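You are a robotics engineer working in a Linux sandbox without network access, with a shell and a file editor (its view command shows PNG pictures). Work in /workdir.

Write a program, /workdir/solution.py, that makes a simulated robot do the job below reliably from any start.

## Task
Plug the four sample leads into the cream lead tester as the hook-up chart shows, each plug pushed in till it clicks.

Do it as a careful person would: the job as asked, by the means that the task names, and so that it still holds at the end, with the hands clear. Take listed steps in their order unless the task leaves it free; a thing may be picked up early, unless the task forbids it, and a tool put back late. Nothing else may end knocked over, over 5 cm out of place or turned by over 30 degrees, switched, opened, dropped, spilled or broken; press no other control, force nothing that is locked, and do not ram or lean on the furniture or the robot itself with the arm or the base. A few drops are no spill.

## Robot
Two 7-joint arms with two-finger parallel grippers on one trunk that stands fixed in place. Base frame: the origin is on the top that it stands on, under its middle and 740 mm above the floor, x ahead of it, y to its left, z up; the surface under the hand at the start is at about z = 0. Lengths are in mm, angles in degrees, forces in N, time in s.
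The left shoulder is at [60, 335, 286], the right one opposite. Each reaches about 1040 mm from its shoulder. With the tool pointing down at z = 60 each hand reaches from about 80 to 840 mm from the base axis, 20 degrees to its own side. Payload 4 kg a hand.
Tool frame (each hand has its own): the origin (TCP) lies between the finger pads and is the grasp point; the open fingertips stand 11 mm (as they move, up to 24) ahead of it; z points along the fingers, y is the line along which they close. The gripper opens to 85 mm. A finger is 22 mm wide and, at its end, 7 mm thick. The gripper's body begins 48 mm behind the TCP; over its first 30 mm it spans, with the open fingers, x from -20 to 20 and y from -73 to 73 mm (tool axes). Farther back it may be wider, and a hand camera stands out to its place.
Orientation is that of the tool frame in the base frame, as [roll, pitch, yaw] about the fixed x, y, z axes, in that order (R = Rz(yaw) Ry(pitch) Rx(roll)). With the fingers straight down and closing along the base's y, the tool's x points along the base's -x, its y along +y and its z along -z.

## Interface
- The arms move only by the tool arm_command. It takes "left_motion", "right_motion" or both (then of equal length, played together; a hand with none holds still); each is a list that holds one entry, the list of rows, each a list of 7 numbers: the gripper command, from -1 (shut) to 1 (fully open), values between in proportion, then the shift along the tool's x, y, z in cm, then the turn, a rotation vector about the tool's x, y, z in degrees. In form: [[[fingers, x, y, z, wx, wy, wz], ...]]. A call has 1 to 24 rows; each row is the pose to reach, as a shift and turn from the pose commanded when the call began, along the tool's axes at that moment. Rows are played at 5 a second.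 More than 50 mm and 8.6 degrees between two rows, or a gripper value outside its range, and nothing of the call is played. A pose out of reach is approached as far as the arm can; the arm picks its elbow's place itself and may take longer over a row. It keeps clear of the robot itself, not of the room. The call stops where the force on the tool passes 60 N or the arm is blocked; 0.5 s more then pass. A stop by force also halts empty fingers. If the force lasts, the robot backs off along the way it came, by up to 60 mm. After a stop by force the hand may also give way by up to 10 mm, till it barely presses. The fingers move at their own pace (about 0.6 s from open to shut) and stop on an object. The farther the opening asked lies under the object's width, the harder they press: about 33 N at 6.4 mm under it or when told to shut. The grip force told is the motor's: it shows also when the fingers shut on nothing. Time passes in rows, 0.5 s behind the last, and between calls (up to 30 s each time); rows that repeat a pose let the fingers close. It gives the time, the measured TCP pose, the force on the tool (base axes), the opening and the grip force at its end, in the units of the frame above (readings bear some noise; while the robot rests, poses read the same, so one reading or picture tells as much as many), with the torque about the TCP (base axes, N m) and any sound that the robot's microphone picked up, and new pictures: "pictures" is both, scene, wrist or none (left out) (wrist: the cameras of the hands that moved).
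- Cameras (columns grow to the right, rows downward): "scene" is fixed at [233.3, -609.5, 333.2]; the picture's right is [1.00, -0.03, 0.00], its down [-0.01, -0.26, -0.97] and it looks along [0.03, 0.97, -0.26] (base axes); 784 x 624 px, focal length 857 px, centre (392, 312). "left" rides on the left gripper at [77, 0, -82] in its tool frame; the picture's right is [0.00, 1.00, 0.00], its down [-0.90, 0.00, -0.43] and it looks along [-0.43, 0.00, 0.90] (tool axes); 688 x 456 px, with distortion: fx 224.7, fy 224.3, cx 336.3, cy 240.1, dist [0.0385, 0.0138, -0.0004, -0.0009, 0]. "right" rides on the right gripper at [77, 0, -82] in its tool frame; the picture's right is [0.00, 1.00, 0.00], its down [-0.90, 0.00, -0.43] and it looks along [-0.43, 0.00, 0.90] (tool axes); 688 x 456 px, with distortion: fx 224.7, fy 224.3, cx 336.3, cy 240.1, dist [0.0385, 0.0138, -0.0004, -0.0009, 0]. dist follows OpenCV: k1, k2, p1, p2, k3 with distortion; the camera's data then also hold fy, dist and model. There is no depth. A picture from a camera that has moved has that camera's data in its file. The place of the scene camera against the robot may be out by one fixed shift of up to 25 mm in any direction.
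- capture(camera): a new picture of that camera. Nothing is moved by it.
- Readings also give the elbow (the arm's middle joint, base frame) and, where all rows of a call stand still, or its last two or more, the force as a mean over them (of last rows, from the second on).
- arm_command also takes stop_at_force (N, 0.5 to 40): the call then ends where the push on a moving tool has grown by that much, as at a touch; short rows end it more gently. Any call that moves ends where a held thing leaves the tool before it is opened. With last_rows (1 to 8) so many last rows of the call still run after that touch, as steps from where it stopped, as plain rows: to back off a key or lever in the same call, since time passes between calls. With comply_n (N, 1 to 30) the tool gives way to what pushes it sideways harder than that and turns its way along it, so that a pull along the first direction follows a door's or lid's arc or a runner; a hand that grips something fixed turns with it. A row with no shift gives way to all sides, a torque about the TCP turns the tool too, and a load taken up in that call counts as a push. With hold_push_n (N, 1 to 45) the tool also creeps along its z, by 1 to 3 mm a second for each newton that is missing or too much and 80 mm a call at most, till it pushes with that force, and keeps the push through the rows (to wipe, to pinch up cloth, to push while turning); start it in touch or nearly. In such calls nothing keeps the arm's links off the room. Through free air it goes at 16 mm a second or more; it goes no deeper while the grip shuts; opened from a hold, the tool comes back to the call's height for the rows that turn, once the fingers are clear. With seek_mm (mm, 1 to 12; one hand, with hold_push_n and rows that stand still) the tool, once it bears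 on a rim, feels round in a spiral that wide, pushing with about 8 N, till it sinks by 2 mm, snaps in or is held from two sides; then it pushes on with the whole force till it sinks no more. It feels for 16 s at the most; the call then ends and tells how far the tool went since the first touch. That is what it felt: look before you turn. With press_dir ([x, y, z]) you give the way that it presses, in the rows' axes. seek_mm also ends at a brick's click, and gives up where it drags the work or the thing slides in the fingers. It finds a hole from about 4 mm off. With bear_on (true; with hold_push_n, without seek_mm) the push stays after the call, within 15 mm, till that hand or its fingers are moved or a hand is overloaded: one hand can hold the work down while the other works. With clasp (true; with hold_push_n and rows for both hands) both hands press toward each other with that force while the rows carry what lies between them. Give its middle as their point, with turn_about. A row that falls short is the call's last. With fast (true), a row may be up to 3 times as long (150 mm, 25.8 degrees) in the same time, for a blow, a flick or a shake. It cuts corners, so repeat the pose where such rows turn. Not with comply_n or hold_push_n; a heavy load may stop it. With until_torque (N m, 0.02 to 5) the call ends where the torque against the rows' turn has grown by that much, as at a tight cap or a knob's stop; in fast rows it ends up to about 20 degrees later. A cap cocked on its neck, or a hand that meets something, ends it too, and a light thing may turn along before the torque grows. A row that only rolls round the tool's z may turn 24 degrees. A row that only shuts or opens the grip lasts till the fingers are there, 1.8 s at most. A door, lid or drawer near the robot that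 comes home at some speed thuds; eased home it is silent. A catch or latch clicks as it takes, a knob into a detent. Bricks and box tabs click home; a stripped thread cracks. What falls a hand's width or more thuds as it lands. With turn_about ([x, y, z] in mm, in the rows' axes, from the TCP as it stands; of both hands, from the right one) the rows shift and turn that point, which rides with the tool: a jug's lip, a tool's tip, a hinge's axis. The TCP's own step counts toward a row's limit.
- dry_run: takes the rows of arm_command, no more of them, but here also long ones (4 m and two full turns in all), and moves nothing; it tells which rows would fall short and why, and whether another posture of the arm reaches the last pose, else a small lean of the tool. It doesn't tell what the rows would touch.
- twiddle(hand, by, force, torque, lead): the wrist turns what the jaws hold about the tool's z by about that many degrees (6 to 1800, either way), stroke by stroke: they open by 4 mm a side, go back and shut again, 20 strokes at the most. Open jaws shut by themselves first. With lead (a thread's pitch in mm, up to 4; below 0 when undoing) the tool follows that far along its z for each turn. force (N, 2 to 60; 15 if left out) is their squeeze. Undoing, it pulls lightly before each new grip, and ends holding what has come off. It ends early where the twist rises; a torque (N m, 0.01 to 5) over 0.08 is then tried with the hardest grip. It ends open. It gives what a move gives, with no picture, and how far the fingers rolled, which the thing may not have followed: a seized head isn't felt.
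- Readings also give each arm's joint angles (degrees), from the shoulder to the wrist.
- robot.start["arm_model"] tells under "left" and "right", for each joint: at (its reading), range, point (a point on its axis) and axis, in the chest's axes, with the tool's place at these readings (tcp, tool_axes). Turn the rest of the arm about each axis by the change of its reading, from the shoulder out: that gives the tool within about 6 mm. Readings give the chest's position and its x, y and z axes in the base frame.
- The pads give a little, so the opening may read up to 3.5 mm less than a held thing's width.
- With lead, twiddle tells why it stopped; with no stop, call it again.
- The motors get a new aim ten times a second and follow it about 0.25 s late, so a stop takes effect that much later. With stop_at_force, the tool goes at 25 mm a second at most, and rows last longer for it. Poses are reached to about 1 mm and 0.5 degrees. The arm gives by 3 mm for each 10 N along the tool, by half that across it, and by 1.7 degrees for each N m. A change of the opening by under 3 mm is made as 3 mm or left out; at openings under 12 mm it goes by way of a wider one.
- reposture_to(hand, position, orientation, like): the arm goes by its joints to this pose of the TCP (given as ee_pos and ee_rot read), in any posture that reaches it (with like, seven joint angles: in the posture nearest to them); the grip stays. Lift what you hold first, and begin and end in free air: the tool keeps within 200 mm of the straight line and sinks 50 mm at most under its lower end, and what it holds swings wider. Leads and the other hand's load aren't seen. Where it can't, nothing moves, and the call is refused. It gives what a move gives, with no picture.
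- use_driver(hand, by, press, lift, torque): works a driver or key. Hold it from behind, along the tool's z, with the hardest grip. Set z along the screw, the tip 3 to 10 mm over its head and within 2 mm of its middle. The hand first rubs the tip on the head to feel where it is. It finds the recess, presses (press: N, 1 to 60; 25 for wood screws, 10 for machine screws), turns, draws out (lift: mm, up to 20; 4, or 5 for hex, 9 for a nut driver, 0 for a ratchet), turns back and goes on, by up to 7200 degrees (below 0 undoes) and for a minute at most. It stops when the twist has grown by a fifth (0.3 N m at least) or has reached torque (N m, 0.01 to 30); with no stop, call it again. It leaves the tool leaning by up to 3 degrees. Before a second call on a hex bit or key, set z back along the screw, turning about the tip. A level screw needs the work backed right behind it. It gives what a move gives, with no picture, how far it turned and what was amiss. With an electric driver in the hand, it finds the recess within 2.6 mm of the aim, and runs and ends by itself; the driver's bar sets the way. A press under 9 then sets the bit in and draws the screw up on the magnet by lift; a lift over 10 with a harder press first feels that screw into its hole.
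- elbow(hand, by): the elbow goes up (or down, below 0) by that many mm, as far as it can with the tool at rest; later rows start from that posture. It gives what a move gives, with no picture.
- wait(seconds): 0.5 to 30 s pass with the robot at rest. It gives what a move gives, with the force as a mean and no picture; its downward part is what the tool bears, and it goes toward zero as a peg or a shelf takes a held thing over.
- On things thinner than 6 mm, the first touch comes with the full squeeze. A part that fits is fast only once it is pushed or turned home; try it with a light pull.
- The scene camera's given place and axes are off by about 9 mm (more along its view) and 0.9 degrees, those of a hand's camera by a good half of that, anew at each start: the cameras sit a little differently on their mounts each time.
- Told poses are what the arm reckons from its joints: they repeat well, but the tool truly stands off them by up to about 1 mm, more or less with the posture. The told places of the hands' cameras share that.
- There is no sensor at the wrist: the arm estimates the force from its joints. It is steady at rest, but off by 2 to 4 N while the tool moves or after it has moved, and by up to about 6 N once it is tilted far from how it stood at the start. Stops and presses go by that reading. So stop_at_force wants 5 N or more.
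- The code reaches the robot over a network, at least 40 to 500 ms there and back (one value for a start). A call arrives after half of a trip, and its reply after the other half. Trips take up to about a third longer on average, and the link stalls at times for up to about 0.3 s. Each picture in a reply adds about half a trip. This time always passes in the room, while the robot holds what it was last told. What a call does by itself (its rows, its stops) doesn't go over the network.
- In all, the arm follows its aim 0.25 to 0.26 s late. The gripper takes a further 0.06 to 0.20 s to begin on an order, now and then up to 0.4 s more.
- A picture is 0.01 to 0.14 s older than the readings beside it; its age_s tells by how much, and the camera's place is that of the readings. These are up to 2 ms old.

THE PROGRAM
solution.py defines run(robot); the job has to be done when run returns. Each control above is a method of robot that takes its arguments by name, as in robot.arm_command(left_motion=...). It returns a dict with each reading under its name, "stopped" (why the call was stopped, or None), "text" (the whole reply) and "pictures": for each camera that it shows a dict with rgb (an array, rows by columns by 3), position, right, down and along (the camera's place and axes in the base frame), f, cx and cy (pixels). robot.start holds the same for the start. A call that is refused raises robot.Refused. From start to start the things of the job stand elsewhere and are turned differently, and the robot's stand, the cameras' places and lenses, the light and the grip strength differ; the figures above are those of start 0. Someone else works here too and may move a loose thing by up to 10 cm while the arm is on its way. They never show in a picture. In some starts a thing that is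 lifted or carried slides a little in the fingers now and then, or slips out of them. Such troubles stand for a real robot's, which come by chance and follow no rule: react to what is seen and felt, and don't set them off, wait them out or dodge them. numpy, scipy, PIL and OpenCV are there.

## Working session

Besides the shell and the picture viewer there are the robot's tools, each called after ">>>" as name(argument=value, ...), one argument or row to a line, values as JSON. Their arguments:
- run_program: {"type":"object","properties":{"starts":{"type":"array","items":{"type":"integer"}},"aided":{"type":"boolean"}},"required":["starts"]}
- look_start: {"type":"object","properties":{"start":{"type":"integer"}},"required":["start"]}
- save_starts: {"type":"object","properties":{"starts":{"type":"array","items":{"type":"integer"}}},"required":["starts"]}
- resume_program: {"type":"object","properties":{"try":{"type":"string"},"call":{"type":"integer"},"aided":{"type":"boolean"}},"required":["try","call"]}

Start 0 reads:
clock: 0.0
left_ee_pos: [439.5, 439.1, 344.5]
left_ee_rot: [-180.0, 0.0, -180.0]
left_contact_force: [0.0, 0.0, 0.0]
left_wrist_torque: [0.0, 0.0, 0.0]
left_width: 85.2
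left_finger_force: 0.0
left_joint angles: [4.1, 11.7, 25.7, 87.3, -5.1, 82.2, -158.2]
left_elbow: [148.0, 330.1, 697.0]
right_ee_pos: [374.3, -39.7, 315.3]
right_ee_rot: [179.9, 0.0, -180.0]
right_contact_force: [0.0, 0.0, 0.0]
right_wrist_torque: [0.0, 0.0, 0.0]
right_width: 85.2
right_finger_force: 0.1
right_joint angles: [35.2, 17.0, -10.0, 85.0, 2.9, 78.2, 134.6]
right_elbow: [163.0, -264.0, 688.9]
chest position: [-0.1, -0.2, 285.7]
chest axes: [[1.0, 0.0004, 0.0], [-0.0004, 1.0, 0.0], [0.0, 0.0, 1.0]]
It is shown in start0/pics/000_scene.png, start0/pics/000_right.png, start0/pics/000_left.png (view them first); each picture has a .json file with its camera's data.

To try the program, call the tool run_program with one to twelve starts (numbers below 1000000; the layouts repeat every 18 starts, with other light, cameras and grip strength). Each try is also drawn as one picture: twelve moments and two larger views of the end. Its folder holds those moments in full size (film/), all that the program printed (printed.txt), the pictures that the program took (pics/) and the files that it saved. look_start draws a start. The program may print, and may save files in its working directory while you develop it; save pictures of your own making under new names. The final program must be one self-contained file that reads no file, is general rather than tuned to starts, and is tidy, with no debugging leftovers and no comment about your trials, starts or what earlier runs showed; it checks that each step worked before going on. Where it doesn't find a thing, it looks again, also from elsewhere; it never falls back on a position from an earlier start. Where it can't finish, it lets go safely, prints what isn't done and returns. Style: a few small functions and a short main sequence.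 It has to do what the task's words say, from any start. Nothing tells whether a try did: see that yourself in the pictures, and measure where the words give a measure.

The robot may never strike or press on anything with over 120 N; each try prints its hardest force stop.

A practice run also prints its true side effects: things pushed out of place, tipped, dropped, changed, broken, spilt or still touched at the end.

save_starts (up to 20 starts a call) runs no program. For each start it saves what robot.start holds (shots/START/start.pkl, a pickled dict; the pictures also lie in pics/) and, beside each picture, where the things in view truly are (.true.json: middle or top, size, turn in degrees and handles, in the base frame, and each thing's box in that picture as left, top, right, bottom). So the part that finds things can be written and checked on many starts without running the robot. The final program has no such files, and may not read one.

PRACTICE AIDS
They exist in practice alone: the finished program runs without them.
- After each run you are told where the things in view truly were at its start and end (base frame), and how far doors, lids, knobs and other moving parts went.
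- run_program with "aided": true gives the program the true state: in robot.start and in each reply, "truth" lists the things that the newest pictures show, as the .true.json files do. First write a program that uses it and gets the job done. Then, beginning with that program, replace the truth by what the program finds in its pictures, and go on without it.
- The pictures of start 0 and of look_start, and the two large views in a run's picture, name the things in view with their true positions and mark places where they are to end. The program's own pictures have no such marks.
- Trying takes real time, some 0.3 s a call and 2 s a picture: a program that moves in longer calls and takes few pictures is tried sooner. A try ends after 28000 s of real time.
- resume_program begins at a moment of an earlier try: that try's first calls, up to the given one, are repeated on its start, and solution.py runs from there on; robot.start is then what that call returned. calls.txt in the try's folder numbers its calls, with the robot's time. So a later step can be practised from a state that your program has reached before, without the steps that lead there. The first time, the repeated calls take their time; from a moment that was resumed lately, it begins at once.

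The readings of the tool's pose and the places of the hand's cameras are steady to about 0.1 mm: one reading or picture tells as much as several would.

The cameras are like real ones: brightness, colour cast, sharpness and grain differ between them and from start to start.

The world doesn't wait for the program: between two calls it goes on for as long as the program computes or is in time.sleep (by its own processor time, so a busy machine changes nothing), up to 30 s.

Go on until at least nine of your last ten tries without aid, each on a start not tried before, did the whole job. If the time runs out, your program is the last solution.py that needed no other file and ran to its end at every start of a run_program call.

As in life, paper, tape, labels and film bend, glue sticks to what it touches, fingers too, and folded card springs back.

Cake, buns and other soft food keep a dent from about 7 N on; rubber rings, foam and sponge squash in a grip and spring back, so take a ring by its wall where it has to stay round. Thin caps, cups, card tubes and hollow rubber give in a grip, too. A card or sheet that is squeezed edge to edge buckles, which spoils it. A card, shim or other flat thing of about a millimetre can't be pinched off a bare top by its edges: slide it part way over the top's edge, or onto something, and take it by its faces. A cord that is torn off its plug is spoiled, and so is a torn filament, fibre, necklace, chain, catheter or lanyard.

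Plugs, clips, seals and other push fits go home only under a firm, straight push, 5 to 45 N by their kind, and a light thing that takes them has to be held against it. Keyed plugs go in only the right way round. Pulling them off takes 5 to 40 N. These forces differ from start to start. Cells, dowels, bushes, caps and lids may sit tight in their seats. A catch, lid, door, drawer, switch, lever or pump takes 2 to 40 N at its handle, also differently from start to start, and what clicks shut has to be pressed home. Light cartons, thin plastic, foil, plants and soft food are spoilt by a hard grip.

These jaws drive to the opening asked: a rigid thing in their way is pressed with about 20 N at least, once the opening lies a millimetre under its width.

```bash
cd /workdir; ls -laR . | head -50; cat start0/pics/*.json; nproc; free -g; python3 -c "import cv2, scipy, numpy; print(cv2.__version__, scipy.__version__, numpy.__version__)"; pip list 2>/dev/null
```

```text
.:
total 16
drwxr-xr-x  4 agent agent 4096 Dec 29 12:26 .
drwxr-xr-x 22 root  root  4096 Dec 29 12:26 ..
drwxr-xr-x  2 agent agent 4096 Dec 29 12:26 pics
drwxr-xr-x  3 agent agent 4096 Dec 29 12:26 start0

./pics:
total 8
drwxr-xr-x 2 agent agent 4096 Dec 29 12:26 .
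drwxr-xr-x 4 agent agent 4096 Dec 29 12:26 ..

./start0:
total 12
drwxr-xr-x 3 agent agent 4096 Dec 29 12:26 .
drwxr-xr-x 4 agent agent 4096 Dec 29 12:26 ..
drwxr-xr-x 2 agent agent 4096 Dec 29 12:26 pics

./start0/pics:
total 1604
drwxr-xr-x 2 agent agent   4096 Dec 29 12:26 .
drwxr-xr-x 3 agent agent   4096 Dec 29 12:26 ..
-rw-r--r-- 1 agent agent    273 Jan  1  1970 000_left.json
-rw-r--r-- 1 agent agent 431218 Jan  1  1970 000_left.png
-rw-r--r-- 1 agent agent    271 Jan  1  1970 000_right.json
-rw-r--r-- 1 agent agent 479739 Jan  1  1970 000_right.png
-rw-r--r-- 1 agent agent    196 Jan  1  1970 000_scene.json
-rw-r--r-- 1 agent agent 701933 Jan  1  1970 000_scene.png
{"position": [363.2, 438.7, 426.0], "right": [-0.0008, 1.0, -0.0013], "down": [0.9029, 0.0013, 0.4298], "along": [0.4298, -0.0007, -0.9029], "f": 224.7, "cx": 336.3, "cy": 240.1, "fy": 224.3, "dist": [0.0385, 0.0138, -0.0004, -0.0009, 0], "model": "radial", "age_s": 0.024}{"position": [297.8, -39.7, 396.5], "right": [-0.0002, 1.0, 0.0002], "down": [0.9029, 0.0001, 0.4298], "along": [0.4298, 0.0003, -0.9029], "f": 224.7, "cx": 336.3, "cy": 240.1, "fy": 224.3, "dist": [0.0385, 0.0138, -0.0004, -0.0009, 0], "model": "radial", "age_s": 0.035}{"position": [233.3, -609.5, 333.2], "right": [0.9995, -0.0329, 0.0], "down": [-0.0085, -0.2573, -0.9663], "along": [0.0318, 0.9658, -0.2574], "f": 857.2, "cx": 392.0, "cy": 312.0, "age_s": 0.099}2
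               total        used        free      shared  buff/cache   available
Mem:               3           0           3           0           0           3
Swap:              0           0           0
4.12.0 1.16.1 2.3.5
```

View /workdir/start0/pics/000_scene.png

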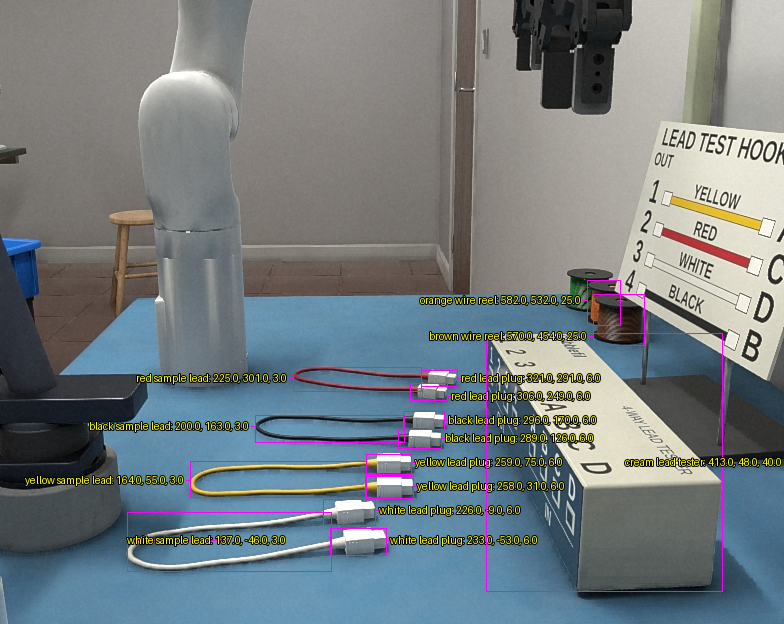

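View /workdir/start0/pics/000_right.png

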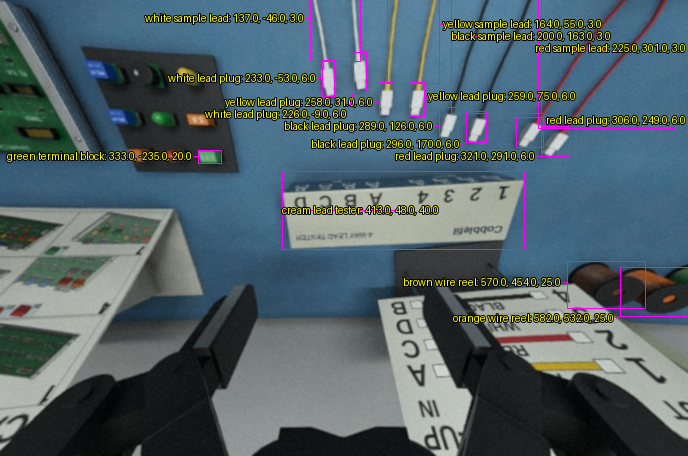

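View /workdir/start0/pics/000_left.png

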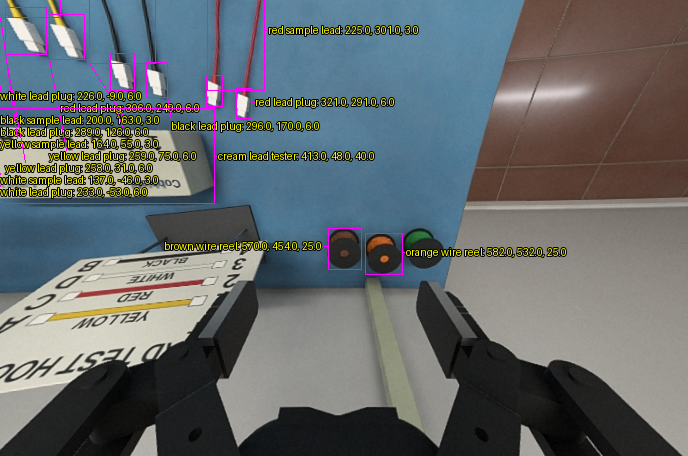

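>>> save_starts(
  starts=[0,1,2,3,4,5,6,7,8,9,10,11,12,13,14,15,16,17],
)

```text
shots/0: start.pkl, pics/000_scene.true.json, pics/000_right.true.json, pics/000_left.true.json
shots/1: start.pkl, pics/000_scene.true.json, pics/000_right.true.json, pics/000_left.true.json
shots/2: start.pkl, pics/000_scene.true.json, pics/000_right.true.json, pics/000_left.true.json
shots/3: start.pkl, pics/000_scene.true.json, pics/000_right.true.json, pics/000_left.true.json
shots/4: start.pkl, pics/000_scene.true.json, pics/000_right.true.json, pics/000_left.true.json
shots/5: start.pkl, pics/000_scene.true.json, pics/000_right.true.json, pics/000_left.true.json
shots/6: start.pkl, pics/000_scene.true.json, pics/000_right.true.json, pics/000_left.true.json
shots/7: start.pkl, pics/000_scene.true.json, pics/000_right.true.json, pics/000_left.true.json
shots/8: start.pkl, pics/000_scene.true.json, pics/000_right.true.json, pics/000_left.true.json
shots/9: start.pkl, pics/000_scene.true.json, pics/000_right.true.json, pics/000_left.true.json
shots/10: start.pkl, pics/000_scene.true.json, pics/000_right.true.json, pics/000_left.true.json
shots/11: start.pkl, pics/000_scene.true.json, pics/000_right.true.json, pics/000_left.true.json
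shots/12: start.pkl, pics/000_scene.true.json, pics/000_right.true.json, pics/000_left.true.json
shots/13: start.pkl, pics/000_scene.true.json, pics/000_right.true.json, pics/000_left.true.json
shots/14: start.pkl, pics/000_scene.true.json, pics/000_right.true.json, pics/000_left.true.json
shots/15: start.pkl, pics/000_scene.true.json, pics/000_right.true.json, pics/000_left.true.json
shots/16: start.pkl, pics/000_scene.true.json, pics/000_right.true.json, pics/000_left.true.json
shots/17: start.pkl, pics/000_scene.true.json, pics/000_right.true.json, pics/000_left.true.json
```

```bash
cd /workdir; ls -la shots/0 shots/0/pics; cat shots/0/pics/000_scene.true.json; echo; python3 -c "
import pickle,numpy as np
s=pickle.load(open('shots/0/start.pkl','rb'))
for k,v in s.items():
    if k=='pictures':
        for c,p in v.items(): print(c,{a:(b.shape if a=='rgb' else b) for a,b in p.items()})
    else: print(k,':',v)
"
```

```text
shots/0:
total 3292
drwxr-xr-x  3 agent agent    4096 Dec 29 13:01 .
drwxr-xr-x 20 agent agent    4096 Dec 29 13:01 ..
drwxr-xr-x  2 agent agent    4096 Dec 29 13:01 pics
-rw-r--r--  1 agent agent 3354861 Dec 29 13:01 start.pkl

shots/0/pics:
total 1624
drwxr-xr-x 2 agent agent   4096 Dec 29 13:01 .
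drwxr-xr-x 3 agent agent   4096 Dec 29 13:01 ..
-rw-r--r-- 1 agent agent    273 Jan  1  1970 000_left.json
-rw-r--r-- 1 agent agent 424647 Jan  1  1970 000_left.png
-rw-r--r-- 1 agent agent   2823 Jan  1  1970 000_left.true.json
-rw-r--r-- 1 agent agent    271 Jan  1  1970 000_right.json
-rw-r--r-- 1 agent agent 476081 Jan  1  1970 000_right.png
-rw-r--r-- 1 agent agent   2865 Jan  1  1970 000_right.true.json
-rw-r--r-- 1 agent agent    196 Jan  1  1970 000_scene.json
-rw-r--r-- 1 agent agent 721846 Jan  1  1970 000_scene.png
-rw-r--r-- 1 agent agent   2844 Jan  1  1970 000_scene.true.json
{"time_s": 0.0, "things": [{"name": "red sample lead", "centre": [225.0, 301.0, 3.0], "corners": [[164.0, 307.0, 2.0], [289.0, 256.0, 6.0], [303.0, 297.0, 6.0], [173.0, 334.0, 2.0]], "top_z": 6.0, "box": [293, 367, 421, 391]}, {"name": "red lead plug", "centre": [321.0, 291.0, 6.0], "size": [15.0, 12.0, 39.0], "yaw": -109.0, "tilt": 90, "foot_top_z": [0.0, 12.0], "box": [421, 370, 457, 386]}, {"name": "red lead plug", "centre": [306.0, 249.0, 6.0], "size": [15.0, 12.0, 39.0], "yaw": -109.0, "tilt": 90, "foot_top_z": [0.0, 12.0], "box": [410, 383, 447, 400]}, {"name": "black sample lead", "centre": [200.0, 163.0, 3.0], "corners": [[140.0, 159.0, 2.0], [271.0, 129.0, 6.0], [278.0, 173.0, 6.0], [146.0, 190.0, 2.0]], "top_z": 6.0, "box": [255, 415, 404, 442]}, {"name": "black lead plug", "centre": [296.0, 170.0, 6.0], "size": [15.0, 12.0, 39.0], "yaw": -99.0, "tilt": 90, "foot_top_z": [0.0, 12.0], "box": [403, 411, 444, 429]}, {"name": "black lead plug", "centre": [289.0, 126.0, 6.0], "size": [15.0, 12.0, 39.0], "yaw": -99.0, "tilt": 90, "foot_top_z": [0.0, 12.0], "box": [398, 429, 441, 448]}, {"name": "yellow sample lead", "centre": [164.0, 55.0, 3.0], "corners": [[102.0, 68.0, 2.0], [104.0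, 35.0, 2.0], [239.0, 31.0, 6.0], [240.0, 75.0, 6.0]], "top_z": 6.0, "box": [190, 461, 366, 497]}, {"name": "yellow lead plug", "centre": [259.0, 75.0, 6.0], "size": [15.0, 12.0, 39.0], "yaw": -91.0, "tilt": 90, "foot_top_z": [0.0, 12.0], "box": [366, 454, 411, 474]}, {"name": "yellow lead plug", "centre": [258.0, 31.0, 6.0], "size": [15.0, 12.0, 39.0], "yaw": -91.0, "tilt": 90, "foot_top_z": [0.0, 12.0], "box": [365, 476, 413, 498]}, {"name": "white sample lead", "centre": [137.0, -46.0, 3.0], "corners": [[77.0, -37.0, 2.0], [81.0, -68.0, 2.0], [215.0, -56.0, 6.0], [208.0, -12.0, 6.0]], "top_z": 6.0, "box": [127, 512, 331, 571]}, {"name": "white lead plug", "centre": [226.0, -9.0, 6.0], "size": [15.0, 12.0, 39.0], "yaw": -81.0, "tilt": 90, "foot_top_z": [0.0, 12.0], "box": [323, 499, 375, 525]}, {"name": "white lead plug", "centre": [233.0, -53.0, 6.0], "size": [15.0, 12.0, 39.0], "yaw": -81.0, "tilt": 90, "foot_top_z": [0.0, 12.0], "box": [330, 528, 386, 555]}, {"name": "cream lead tester", "centre": [413.0, 48.0, 40.0], "size": [330.0, 90.0, 80.0], "yaw": -88.0, "tilt": 0, "foot_top_z": [0.0, 80.0], "box": [486, 333, 722, 591]}, {"name": "brown wire reel", "centre": [570.0, 454.0, 25.0], "size": [66.0, 66.0, 50.0], "yaw": -90.0, "tilt": 0, "foot_top_z": [0.0, 50.0], "box": [593, 294, 644, 345]}, {"name": "green terminal block", "centre": [333.0, -235.0, 20.0], "size": [23.0, 15.0, 24.0], "yaw": -90.0, "tilt": 0, "foot_top_z": [8.0, 32.0]}, {"name": "orange wire reel", "centre": [582.0, 532.0, 25.0], "size": [66.0, 66.0, 50.0], "yaw": -90.0, "tilt": 0, "foot_top_z": [0.0, 50.0], "box": [587, 280, 620, 325]}]}
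stopped : None
text : clock: 0.0
left_ee_pos: [439.5, 439.1, 344.5]
left_ee_rot: [-180.0, 0.0, -180.0]
left_contact_force: [0.0, 0.0, 0.0]
left_wrist_torque: [0.0, 0.0, 0.0]
left_width: 85.2
left_finger_force: 0.0
left_joint angles: [4.1, 11.7, 25.7, 87.3, -5.1, 82.2, -158.2]
left_elbow: [148.0, 330.1, 697.0]
right_ee_pos: [374.3, -39.7, 315.3]
right_ee_rot: [179.9, 0.0, -180.0]
right_contact_force: [0.0, 0.0, 0.0]
right_wrist_torque: [0.0, 0.0, 0.0]
right_width: 85.2
right_finger_force: 0.1
right_joint angles: [35.2, 17.0, -10.0, 85.0, 2.9, 78.2, 134.6]
right_elbow: [163.0, -264.0, 688.9]
chest position: [-0.1, -0.2, 285.7]
chest axes: [[1.0, 0.0004, 0.0], [-0.0004, 1.0, 0.0], [0.0, 0.0, 1.0]]
clock : 0.0
left_ee_pos : [439.5, 439.1, 344.5]
left_ee_rot : [-180.0, 0.0, -180.0]
left_contact_force : [0.0, 0.0, 0.0]
left_wrist_torque : [0.0, 0.0, 0.0]
left_width : 85.2
left_finger_force : 0.0
left_joint angles : [4.1, 11.7, 25.7, 87.3, -5.1, 82.2, -158.2]
left_elbow : [148.0, 330.1, 697.0]
right_ee_pos : [374.3, -39.7, 315.3]
right_ee_rot : [179.9, 0.0, -180.0]
right_contact_force : [0.0, 0.0, 0.0]
right_wrist_torque : [0.0, 0.0, 0.0]
right_width : 85.2
right_finger_force : 0.1
right_joint angles : [35.2, 17.0, -10.0, 85.0, 2.9, 78.2, 134.6]
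right_elbow : [163.0, -264.0, 688.9]
chest position : [-0.1, -0.2, 285.7]
chest axes : [[1.0, 0.0004, 0.0], [-0.0004, 1.0, 0.0], [0.0, 0.0, 1.0]]
scene {'position': array([ 233.3, -609.5,  333.2]), 'right': array([ 0.9995, -0.0329,  0.    ]), 'down': array([-0.0085, -0.2573, -0.9663]), 'along': array([ 0.0318,  0.9658, -0.2574]), 'f': 857.2, 'cx': 392.0, 'cy': 312.0, 'age_s': 0.099, 'rgb': (624, 784, 3)}
right {'position': array([297.8, -39.7, 396.5]), 'right': array([-2.e-04,  1.e+00,  2.e-04]), 'down': array([9.029e-01, 1.000e-04, 4.298e-01]), 'along': array([ 4.298e-01,  3.000e-04, -9.029e-01]), 'f': 224.7, 'cx': 336.3, 'cy': 240.1, 'fy': 224.3, 'dist': array([ 0.0385,  0.0138, -0.0004, -0.0009,  0.    ]), 'model': 'radial', 'age_s': 0.035, 'rgb': (456, 688, 3)}
left {'position': array([363.2, 438.7, 426. ]), 'right': array([-8.0e-04,  1.0e+00, -1.3e-03]), 'down': array([0.9029, 0.0013, 0.4298]), 'along': array([ 4.298e-01, -7.000e-04, -9.029e-01]), 'f': 224.7, 'cx': 336.3, 'cy': 240.1, 'fy': 224.3, 'dist': array([ 0.0385,  0.0138, -0.0004, -0.0009,  0.    ]), 'model': 'radial', 'age_s': 0.024, 'rgb': (456, 688, 3)}
arm_model : {'left': {'at': [4.11, 11.69, 25.66, 87.27, -5.09, 82.22, -158.24], 'range': [[-175.0, 175.0], [-126.0, 126.0], [-175.0, 175.0], [2.0, 145.0], [-175.0, 175.0], [-117.0, 117.0], [-175.0, 175.0]], 'point': [[60.0, 330.0, -128.3], [60.4, 335.4, 0.0], [103.4, 338.7, 206.1], [148.2, 329.7, 411.5], [342.2, 400.4, 382.6], [439.7, 439.1, 368.3], [439.8, 438.9, 200.8]], 'axis': [[0.0, 0.0, -1.0], [0.0717, 0.9974, 0.0], [0.2021, -0.0145, 0.9793], [-0.3583, 0.9295, 0.0878], [0.92, 0.3675, -0.1358], [-0.371, 0.9286, -0.0001], [-0.0003, -0.0003, -1.0]], 'slides': [False, False, False, False, False, False, False], 'tcp': [439.7, 438.9, 58.8], 'tool_axes': [[-1.0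, -0.0004, 0.0003], [-0.0004, 1.0, -0.0003], [-0.0003, -0.0003, -1.0]]}, 'right': {'at': [35.19, 17.0, -9.99, 84.98, 2.91, 78.23, 134.63], 'range': [[-175.0, 175.0], [-126.0, 126.0], [-175.0, 175.0], [2.0, 145.0], [-175.0, 175.0], [-117.0, 117.0], [-175.0, 175.0]], 'point': [[60.0, -330.0, -128.3], [63.1, -334.4, 0.0], [117.0, -304.1, 201.2], [162.8, -264.2, 402.7], [301.8, -114.4, 360.7], [374.5, -40.5, 339.2], [374.4, -40.2, 171.7]], 'axis': [[0.0, 0.0, 1.0], [-0.5763, 0.8172, 0.0], [-0.239, -0.1685, -0.9563], [-0.7032, 0.7092, 0.0507], [-0.688, -0.6967, 0.2032], [-0.7114, 0.7028, 0.0009], [0.0001, -0.0012, 1.0]], 'slides': [False, False, False, False, False, False, False], 'tcp': [374.4, -40.0, 29.7], 'tool_axes': [[-1.0, 0.0004, 0.0001], [0.0004, 1.0, 0.0012], [-0.0001, 0.0012, -1.0]]}}
```

```bash
cd /workdir; mkdir -p dev v; cat > dev/mont.py <<'E'
import pickle,numpy as np,cv2
for name,cam,sc in (('scene','scene',0.66),('right','right',0.75),('left','left',0.75)):
  for h in (0,1):
    ims=[]
    for i in range(9*h,9*h+9):
        s=pickle.load(open(f'shots/{i}/start.pkl','rb'))
        im=cv2.resize(s['pictures'][cam]['rgb'][...,::-1].copy(),None,fx=sc,fy=sc,interpolation=cv2.INTER_AREA)
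        cv2.putText(im,str(i),(5,25),0,0.9,(0,0,255),2)
        ims.append(im)
    cv2.imwrite(f'v/{name}{h}.png',np.vstack([np.hstack(ims[r*3:r*3+3]) for r in range(3)]))
E
python3 dev/mont.py
```

```text
(no output)
```

View /workdir/v/scene0.png

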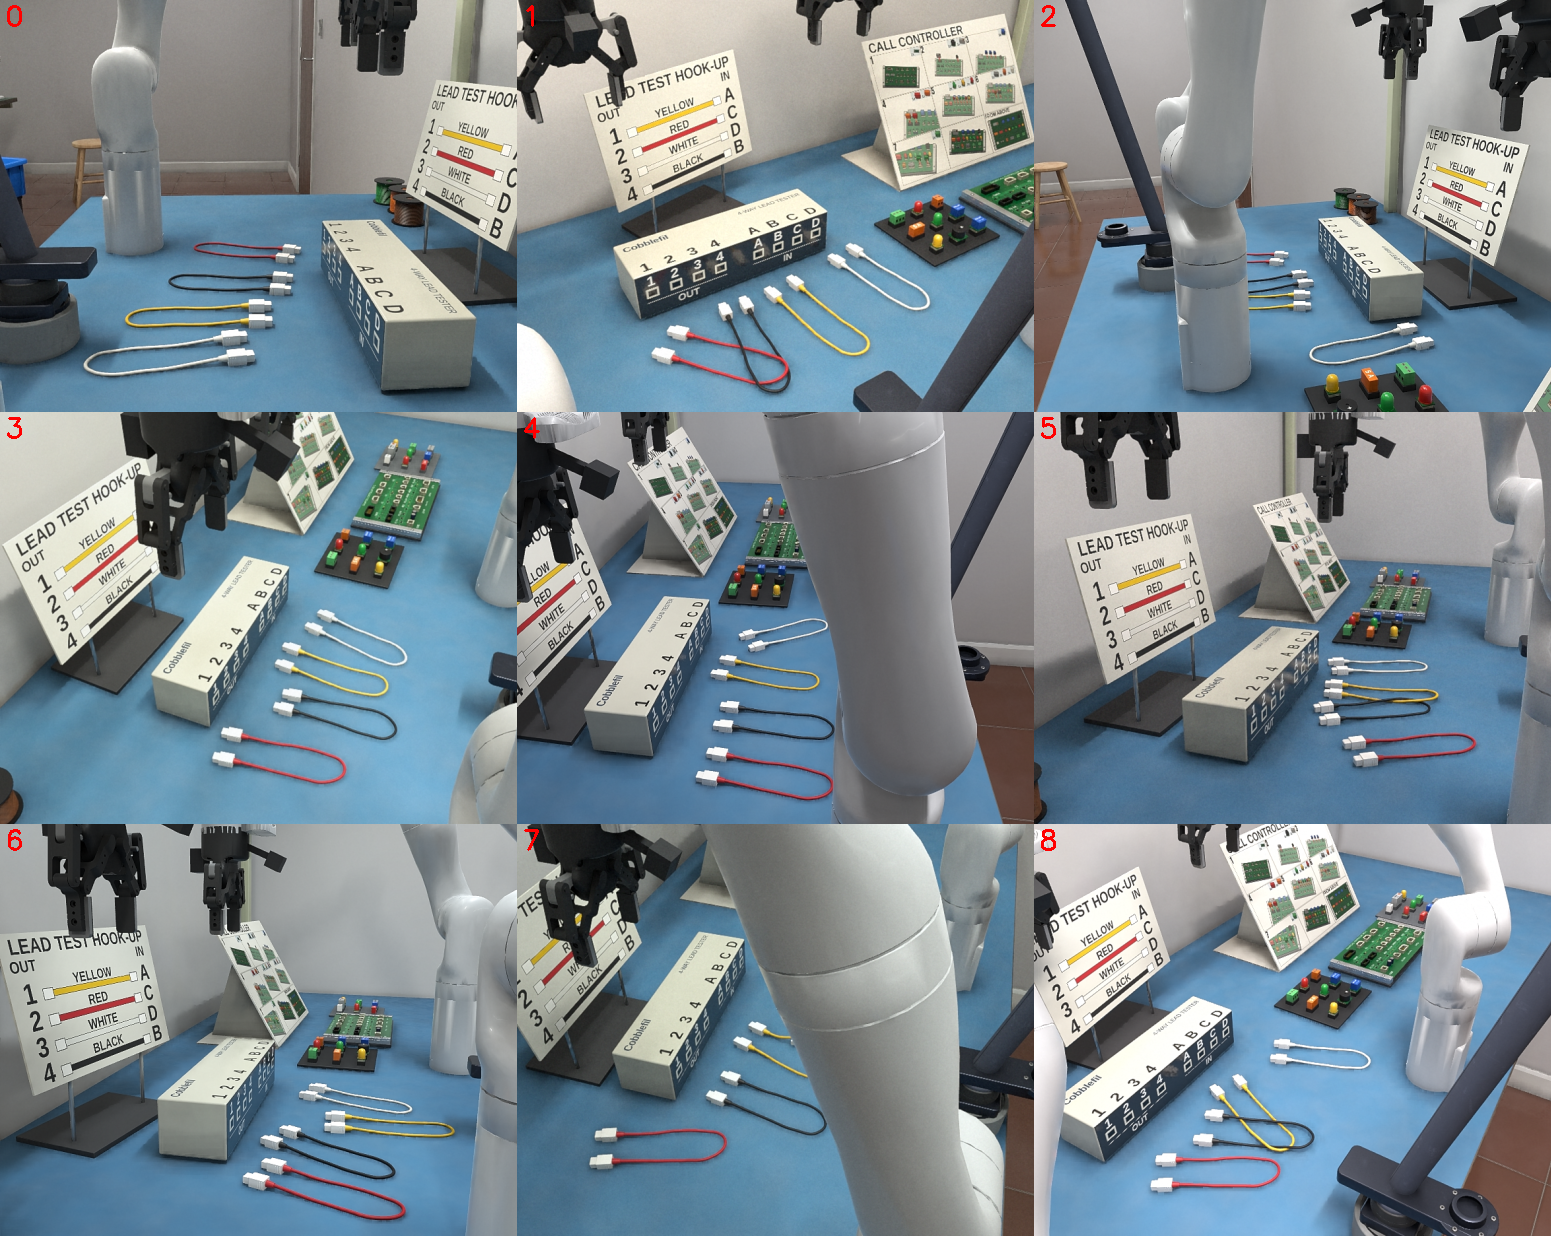

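View /workdir/v/scene1.png

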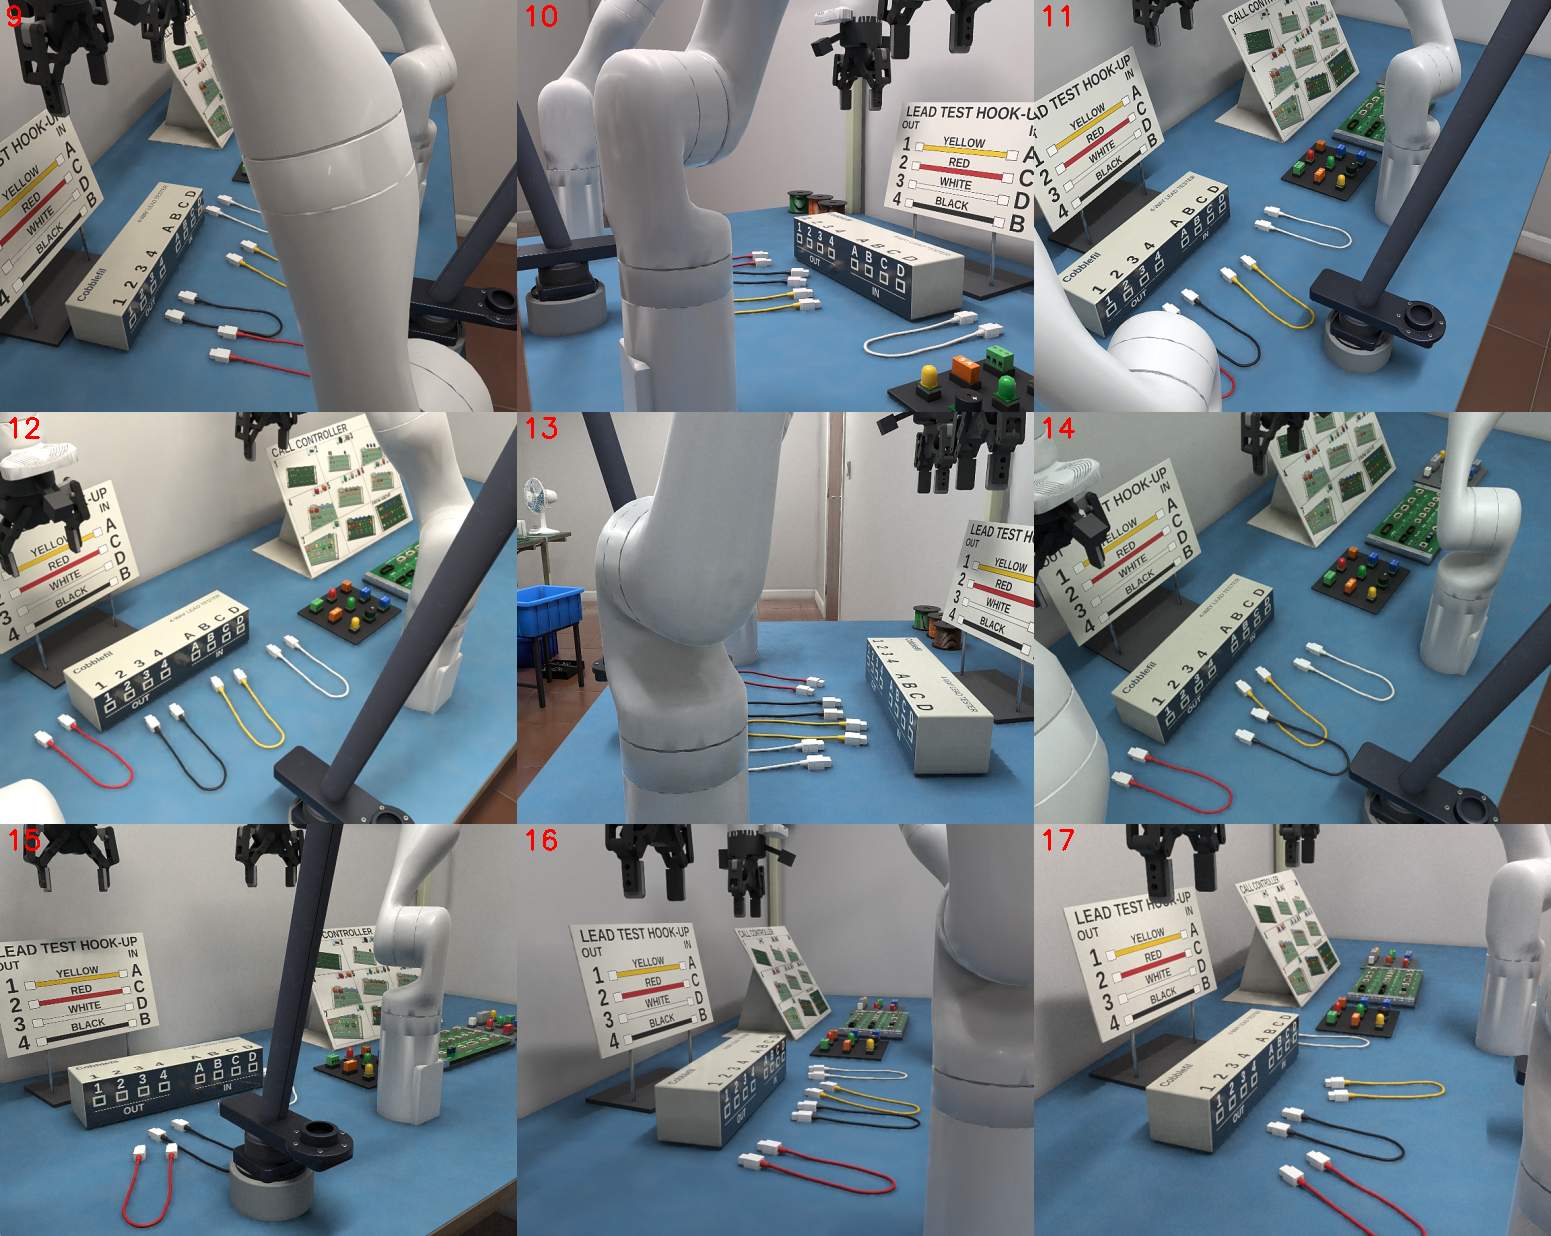

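View /workdir/v/right0.png

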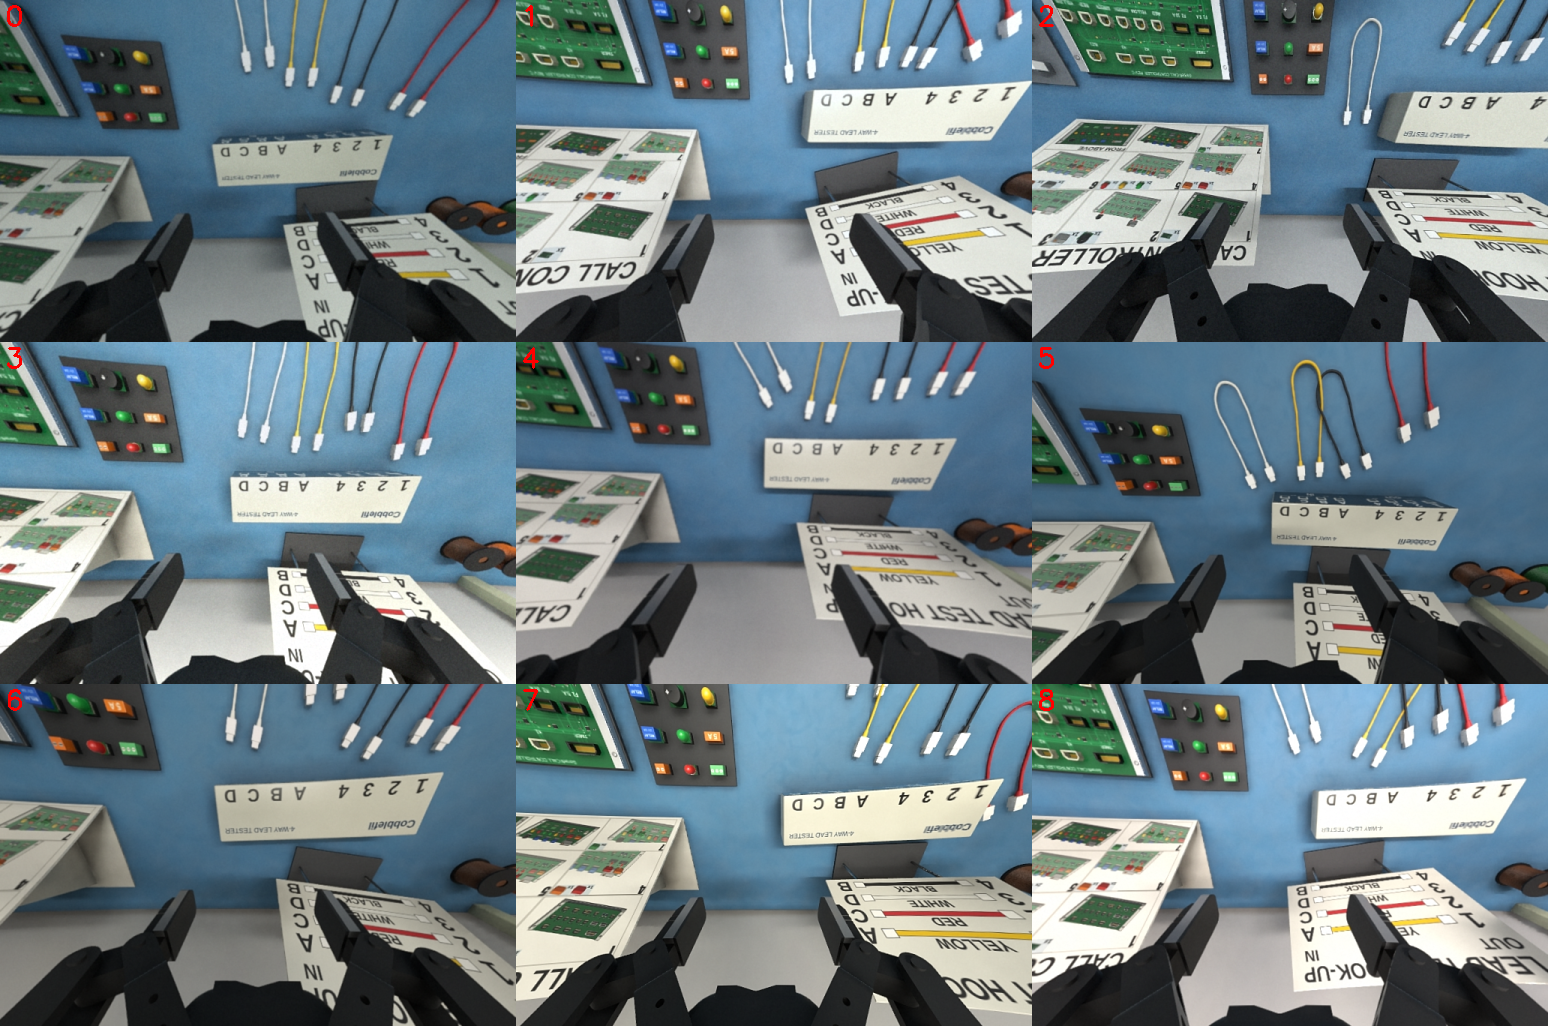

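```bash
cd /workdir; cat > dev/lay.py <<'E'
import pickle,json,numpy as np
for i in range(18):
    s=pickle.load(open(f'shots/{i}/start.pkl','rb'))
    t=json.load(open(f'shots/{i}/pics/000_scene.true.json'))['things']
    print(i,'L',s['left_ee_pos'],s['left_ee_rot'],'R',s['right_ee_pos'],s['right_ee_rot'],s['chest position'],s['pictures']['scene']['position'])
    print('    ',[(x['centre'],x['size'],x['yaw']) for x in t if 'tester' in x['name']],[x['name'] for x in t if 'lead' not in x['name']])
    print('    ',' '.join(f"{x['name'][:3]}({x['centre'][0]:.0f},{x['centre'][1]:.0f},{x['yaw']:.0f})" for x in t if 'plug' in x['name']), set(tuple(x['size']) for x in t if 'plug' in x['name']))
E
python3 dev/lay.py
```

```text
0 L [439.5, 439.1, 344.5] [-180.0, 0.0, -180.0] R [374.3, -39.7, 315.3] [179.9, 0.0, -180.0] [-0.1, -0.2, 285.7] [ 233.3 -609.5  333.2]
     [([413.0, 48.0, 40.0], [330.0, 90.0, 80.0], -88.0)] ['brown wire reel', 'green terminal block', 'orange wire reel']
     red(321,291,-109) red(306,249,-109) bla(296,170,-99) bla(289,126,-99) yel(259,75,-91) yel(258,31,-91) whi(226,-9,-81) whi(233,-53,-81) {(15.0, 12.0, 39.0)}
1 L [430.3, 162.2, 328.0] [-180.0, 0.0, -179.9] R [478.3, -258.8, 339.1] [-180.0, 0.1, -180.0] [-0.1, -0.3, 285.7] [-222.   318.9  585.2]
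     [([443.0, -24.0, 40.0], [330.0, 90.0, 80.0], -91.0)] ['green terminal block', 'red lamp board', 'orange fuse carrier']
     red(314,138,-52) red(343,104,-49) bla(345,32,-100) bla(341,-1,-98) yel(340,-48,-84) yel(344,-92,-84) whi(354,-181,-81) whi(361,-224,-81) {(15.0, 12.0, 39.0)}
2 L [458.4, -34.9, 381.9] [-180.0, 0.0, -180.0] R [394.7, -488.0, 332.2] [-179.9, 0.0, -179.9] [-0.0, -0.2, 286.0] [  21.  -949.9  395.6]
     [] ['hook-up chart', 'red lamp board', 'orange terminal block', 'green terminal block']
     red(240,64,-116) red(220,24,-116) bla(247,-52,-90) bla(247,-96,-90) yel(227,-142,-105) yel(215,-185,-106) whi(349,-305,-87) whi(352,-349,-87) {(15.0, 12.0, 39.0)}
3 L [392.2, 239.4, 364.2] [180.0, 0.0, -180.0] R [445.3, -113.5, 303.9] [-180.0, 0.1, -179.9] [0.1, 0.1, 285.9] [176.  649.1 653.6]
     [([471.0, 16.0, 40.0], [330.0, 90.0, 80.0], -90.0)] ['green terminal block', 'orange fuse carrier', 'hook-up chart']
     red(380,223,-81) red(387,179,-81) bla(335,106,-85) bla(333,75,-80) yel(366,21,-94) yel(370,-23,-93) whi(351,-85,-102) whi(342,-128,-102) {(15.0, 12.0, 39.0)}
4 L [421.4, 183.3, 305.3] [-180.0, 0.0, -180.0] R [423.7, -180.1, 348.7] [179.9, 0.0, 180.0] [-0.0, -0.1, 286.0] [135.5 639.9 549.1]
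     [([393.0, -20.0, 40.0], [330.0, 90.0, 80.0], -91.0)] ['hook-up chart', 'brown wire reel', 'green terminal block']
     red(263,175,-94) red(259,131,-94) bla(263,73,-91) bla(262,29,-91) yel(296,-51,-97) yel(291,-95,-97) whi(248,-148,-56) whi(273,-184,-56) {(15.0, 12.0, 39.0)}
5 L [459.7, 426.6, 349.4] [-180.0, 0.1, 180.0] R [376.6, -18.3, 289.0] [-180.0, 0.1, -179.9] [0.1, -0.0, 285.9] [186.2 895.3 392.8]
     [([450.0, 120.0, 40.0], [330.0, 90.0, 80.0], -92.0)] ['green terminal block', 'orange fuse carrier', 'hook-up chart']
     red(265,238,-61) red(287,200,-61) bla(333,142,-61) bla(351,103,-61) yel(347,51,-86) yel(354,14,-83) whi(357,-51,-69) whi(372,-92,-69) {(15.0, 12.0, 39.0)}
6 L [464.9, 281.6, 296.0] [180.0, 0.0, 180.0] R [452.9, -84.8, 279.2] [179.9, -0.1, -179.9] [0.1, 0.0, 285.7] [184.  825.2 329.8]
     [([420.0, 20.0, 40.0], [330.0, 90.0, 80.0], -88.0)] ['hook-up chart', 'brown wire reel', 'green terminal block']
     red(317,226,-105) red(306,184,-105) bla(324,118,-113) bla(307,77,-113) yel(247,44,-84) yel(251,0,-84) whi(305,-79,-102) whi(296,-122,-102) {(15.0, 12.0, 39.0)}
7 L [439.6, 135.0, 300.0] [179.9, 0.0, -180.0] R [484.7, -246.1, 298.6] [180.0, 0.1, 180.0] [0.0, 0.1, 285.9] [ 84.1 591.8 643.2]
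     [([459.0, -49.0, 40.0], [330.0, 90.0, 80.0], -87.0)] ['hook-up chart', 'green terminal block', 'red lamp board']
     red(449,240,-67) red(466,200,-67) bla(348,90,-96) bla(343,47,-96) yel(354,-30,-104) yel(343,-72,-104) whi(264,-62,-93) whi(262,-106,-93) {(15.0, 12.0, 39.0)}
8 L [539.8, 65.8, 283.6] [180.0, 0.1, -179.9] R [468.1, -277.2, 335.6] [180.0, 0.1, 180.0] [0.2, -0.2, 285.7] [-81.2 418.  634.2]
     [([448.0, -48.0, 40.0], [330.0, 90.0, 80.0], -89.0)] ['hook-up chart', 'green terminal block', 'orange fuse carrier']
     red(297,99,-56) red(322,62,-56) bla(300,5,-63) bla(317,-45,-67) yel(348,-87,-111) yel(330,-127,-114) whi(305,-218,-66) whi(323,-258,-66) {(15.0, 12.0, 39.0)}
9 L [454.8, 64.0, 382.0] [-180.0, 0.0, -179.9] R [481.4, -254.0, 325.8] [179.9, 0.1, 179.8] [-0.1, 0.0, 285.6] [140.6 567.8 632.7]
     [([464.0, -38.0, 40.0], [330.0, 90.0, 80.0], -91.0)] ['hook-up chart', 'green terminal block', 'orange fuse carrier']
     red(284,100,-87) red(286,56,-87) bla(376,47,-96) bla(372,4,-96) yel(325,-104,-110) yel(310,-145,-110) whi(408,-233,-105) whi(397,-276,-105) {(15.0, 12.0, 39.0)}
10 L [537.2, 85.6, 278.7] [-179.9, 0.1, -179.9] R [362.5, -282.8, 346.3] [-180.0, 0.0, -180.0] [-0.1, -0.3, 285.9] [ -57.7 -767.5  310.4]
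     [([445.0, -66.0, 40.0], [330.0, 90.0, 80.0], -91.0)] ['hook-up chart', 'green terminal block', 'orange fuse carrier']
     red(347,135,-108) red(333,94,-108) bla(361,11,-125) bla(336,-24,-125) yel(317,-76,-107) yel(304,-118,-107) whi(460,-260,-94) whi(457,-304,-94) {(15.0, 12.0, 39.0)}
11 L [493.1, 228.3, 310.8] [180.0, 0.0, 180.0] R [491.3, -232.0, 305.3] [180.0, 0.0, -180.0] [-0.0, 0.1, 285.9] [-153.5  507.8  698.9]
     [([375.0, 13.0, 40.0], [330.0, 90.0, 80.0], -91.0)] ['hook-up chart', 'brown wire reel', 'orange wire reel']
     red(283,179,-85) red(275,140,-87) bla(276,89,-101) bla(269,50,-100) yel(243,-21,-107) yel(230,-63,-107) whi(259,-160,-82) whi(265,-204,-82) {(15.0, 12.0, 39.0)}
12 L [451.9, 88.8, 281.7] [180.0, 0.1, -179.9] R [501.1, -410.3, 297.7] [180.0, 0.1, -179.8] [0.1, 0.1, 285.9] [-214.8  356.4  675.8]
     [([410.0, -59.0, 40.0], [330.0, 90.0, 80.0], -90.0)] ['hook-up chart', 'red lamp board', 'green terminal block']
     red(413,175,-82) red(420,131,-82) bla(319,38,-99) bla(312,-5,-99) yel(314,-96,-108) yel(301,-137,-108) whi(306,-231,-96) whi(301,-275,-96) {(15.0, 12.0, 39.0)}
13 L [404.5, 219.7, 338.5] [-179.9, 0.0, -179.8] R [371.8, -58.8, 345.0] [-180.0, 0.0, 180.0] [-0.1, 0.0, 285.9] [ 134.8 -694.3  349.6]
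     [([343.0, 38.0, 40.0], [330.0, 90.0, 80.0], -91.0)] ['hook-up chart', 'brown wire reel', 'green terminal block']
     red(204,181,-119) red(183,142,-119) bla(220,89,-94) bla(217,45,-94) yel(245,7,-101) yel(237,-36,-101) whi(177,-53,-85) whi(181,-97,-85) {(15.0, 12.0, 39.0)}
14 L [452.5, 81.4, 296.1] [180.0, 0.0, -180.0] R [370.5, -271.9, 328.4] [179.9, 0.0, -179.9] [0.0, -0.1, 285.8] [-89.  378.4 729. ]
     [([410.0, -78.0, 40.0], [330.0, 90.0, 80.0], -87.0)] ['hook-up chart', 'green terminal block', 'orange fuse carrier']
     red(366,161,-77) red(375,118,-77) bla(256,5,-84) bla(259,-41,-82) yel(317,-71,-106) yel(306,-114,-107) whi(260,-170,-88) whi(261,-214,-88) {(15.0, 12.0, 39.0)}
15 L [457.7, 45.9, 370.9] [180.0, 0.0, -180.0] R [357.7, -288.3, 375.3] [-180.0, 0.0, -179.9] [-0.1, -0.1, 285.7] [-426.1  357.4  354.7]
     [([352.0, -55.0, 40.0], [330.0, 90.0, 80.0], -94.0)] ['hook-up chart', 'green terminal block', 'orange fuse carrier']
     red(189,83,-121) red(166,46,-121) bla(226,36,-80) bla(234,-7,-80) yel(247,-97,-100) yel(239,-140,-100) whi(345,-260,-125) whi(320,-296,-125) {(15.0, 12.0, 39.0)}
16 L [411.2, 205.8, 318.6] [179.9, 0.0, 180.0] R [475.6, -263.3, 300.1] [180.0, 0.0, -180.0] [0.1, -0.1, 285.9] [121.6 728.6 304.5]
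     [([405.0, 14.0, 40.0], [330.0, 90.0, 80.0], -88.0)] ['green terminal block', 'hook-up chart', 'red lamp board']
     red(302,206,-101) red(293,163,-101) bla(280,49,-86) bla(283,5,-87) yel(288,-57,-110) yel(273,-98,-111) whi(306,-157,-77) whi(316,-200,-77) {(15.0, 12.0, 39.0)}
17 L [414.9, 197.6, 331.4] [180.0, 0.0, -180.0] R [414.6, -201.2, 334.8] [-180.0, 0.1, 180.0] [-0.1, -0.0, 285.9] [178.6 698.8 390.9]
     [([460.0, -13.0, 40.0], [330.0, 90.0, 80.0], -93.0)] ['green terminal block', 'hook-up chart', 'orange fuse carrier']
     red(314,172,-121) red(291,135,-121) bla(358,78,-99) bla(351,35,-99) yel(302,-40,-71) yel(317,-82,-71) whi(449,-216,-77) whi(459,-259,-77) {(15.0, 12.0, 39.0)}
```

```bash
cd /workdir; cat > dev/base.py <<'E'
import numpy as np, cv2, pickle, os, sys
from scipy.spatial.transform import Rotation as Rot

def rz(a): return Rot.from_euler('z',a,degrees=True).as_matrix()
def ry(a): return Rot.from_euler('y',a,degrees=True).as_matrix()
DOWN=np.diag([-1.,1,-1])
def aim(yaw,lean): return rz(yaw)@ry(-lean)@DOWN

class Arm:
    def __init__(s,robot,side):
        s.robot,s.side=robot,side
        s.read(robot.start); s.p,s.R=s.pos.copy(),s.rot.copy(); s.grip=1.
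    def read(s,r):
        s.last=r
        s.pos=np.array(r[s.side+'_ee_pos'],float)
        s.rot=Rot.from_euler('xyz',r[s.side+'_ee_rot'],degrees=True).as_matrix()
        s.force=np.array(r[s.side+'_contact_force'],float); s.width=r[s.side+'_width']
    def rows(s,path,step=40,turn=8):
        out=[];p,R=s.p,s.R
        for q,Q,g in path:
            q=np.array(q,float)
            w=Rot.from_matrix(R.T@Q).as_rotvec()
            n=max(1,int(np.ceil(max(np.linalg.norm(q-p)/step,np.degrees(np.linalg.norm(w))/turn))))
            for k in range(1,n+1):
                out.append((p+(q-p)*k/n,R@Rot.from_rotvec(w*k/n).as_matrix(),g))
            p,R=q,Q
        return out
    def enc(s,rows):
        return [[[float(g),*map(float,s.R.T@(q-s.p)/10),*map(float,Rot.from_matrix(s.R.T@Q).as_rotvec(degrees=True))] for q,Q,g in rows]]
    def go(s,p=None,R=None,w=None,step=40,hold=0,**kw):
        p=s.p if p is None else p; R=s.R if R is None else R
        if w is not None: s.grip=w/42.5-1
        rows=s.rows([(p,R,s.grip)]*(1+hold),step)
        while rows:
            part,rows=rows[:24],rows[24:]
            k=dict(kw)
            if rows: k.pop('pictures',None)
            r=s.robot.arm_command(**{s.side+'_motion':s.enc(part)},**k)
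            s.read(r); s.p,s.R=part[-1][0],part[-1][1]
            if r['stopped']:
                print('STOP',r['stopped']); s.p,s.R=s.pos.copy(),s.rot.copy(); break
        print(s.side,'at',s.pos,r[s.side+'_ee_rot'],'err',np.round(s.pos-p,1),'F',s.force,'w',s.width,r[s.side+'_finger_force'],'t',r['clock'], r[s.side+'_joint angles'])
        return r
E
cat > dev/e1.py <<'E'
def run(robot):
    print(os.getcwd(),os.listdir('.'),[a for a in dir(robot) if a[0]!='_'])
    L,R=Arm(robot,'left'),Arm(robot,'right')
    T=robot.start['truth']
    r=R.go([330,50,250],aim(0,0),pictures='both'); print(r['text']); print({k:v for k,v in r.items() if k not in('pictures','truth','text')})
    R.go([300,50,200],aim(0,-20),pictures='wrist')
    R.go([330,50,200],aim(0,30),pictures='wrist')
    R.go([330,50,200],aim(0,50),pictures='wrist')
    R.go([330,50,100],aim(0,30),pictures='wrist')
    R.go([335,120,60],aim(0,25),pictures='both')
    R.go([335,-20,60],aim(0,25),pictures='wrist')
    R.go([335,-20,50],aim(0,25),w=15,hold=3,pictures='wrist')
    R.go([300,50,100],aim(0,0),w=85)
    R.go([310,53,35],aim(0,0),pictures='wrist')
    R.go([280,53,35],aim(0,0),pictures='wrist')
    R.go([280,53,135],aim(0,0))
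    R.go([250,53,135],aim(90,0))
    R.go([250,85,35],aim(90,0),pictures='wrist')
    R.go([250,53,135],aim(90,0))
    R.go([230,53,135],aim(175,0))
    R.go([230,53,35],aim(175,0),pictures='both')
    R.go([230,53,235],aim(175,0))
E
cat dev/base.py dev/e1.py > solution.py
```

```text
(no output)
```

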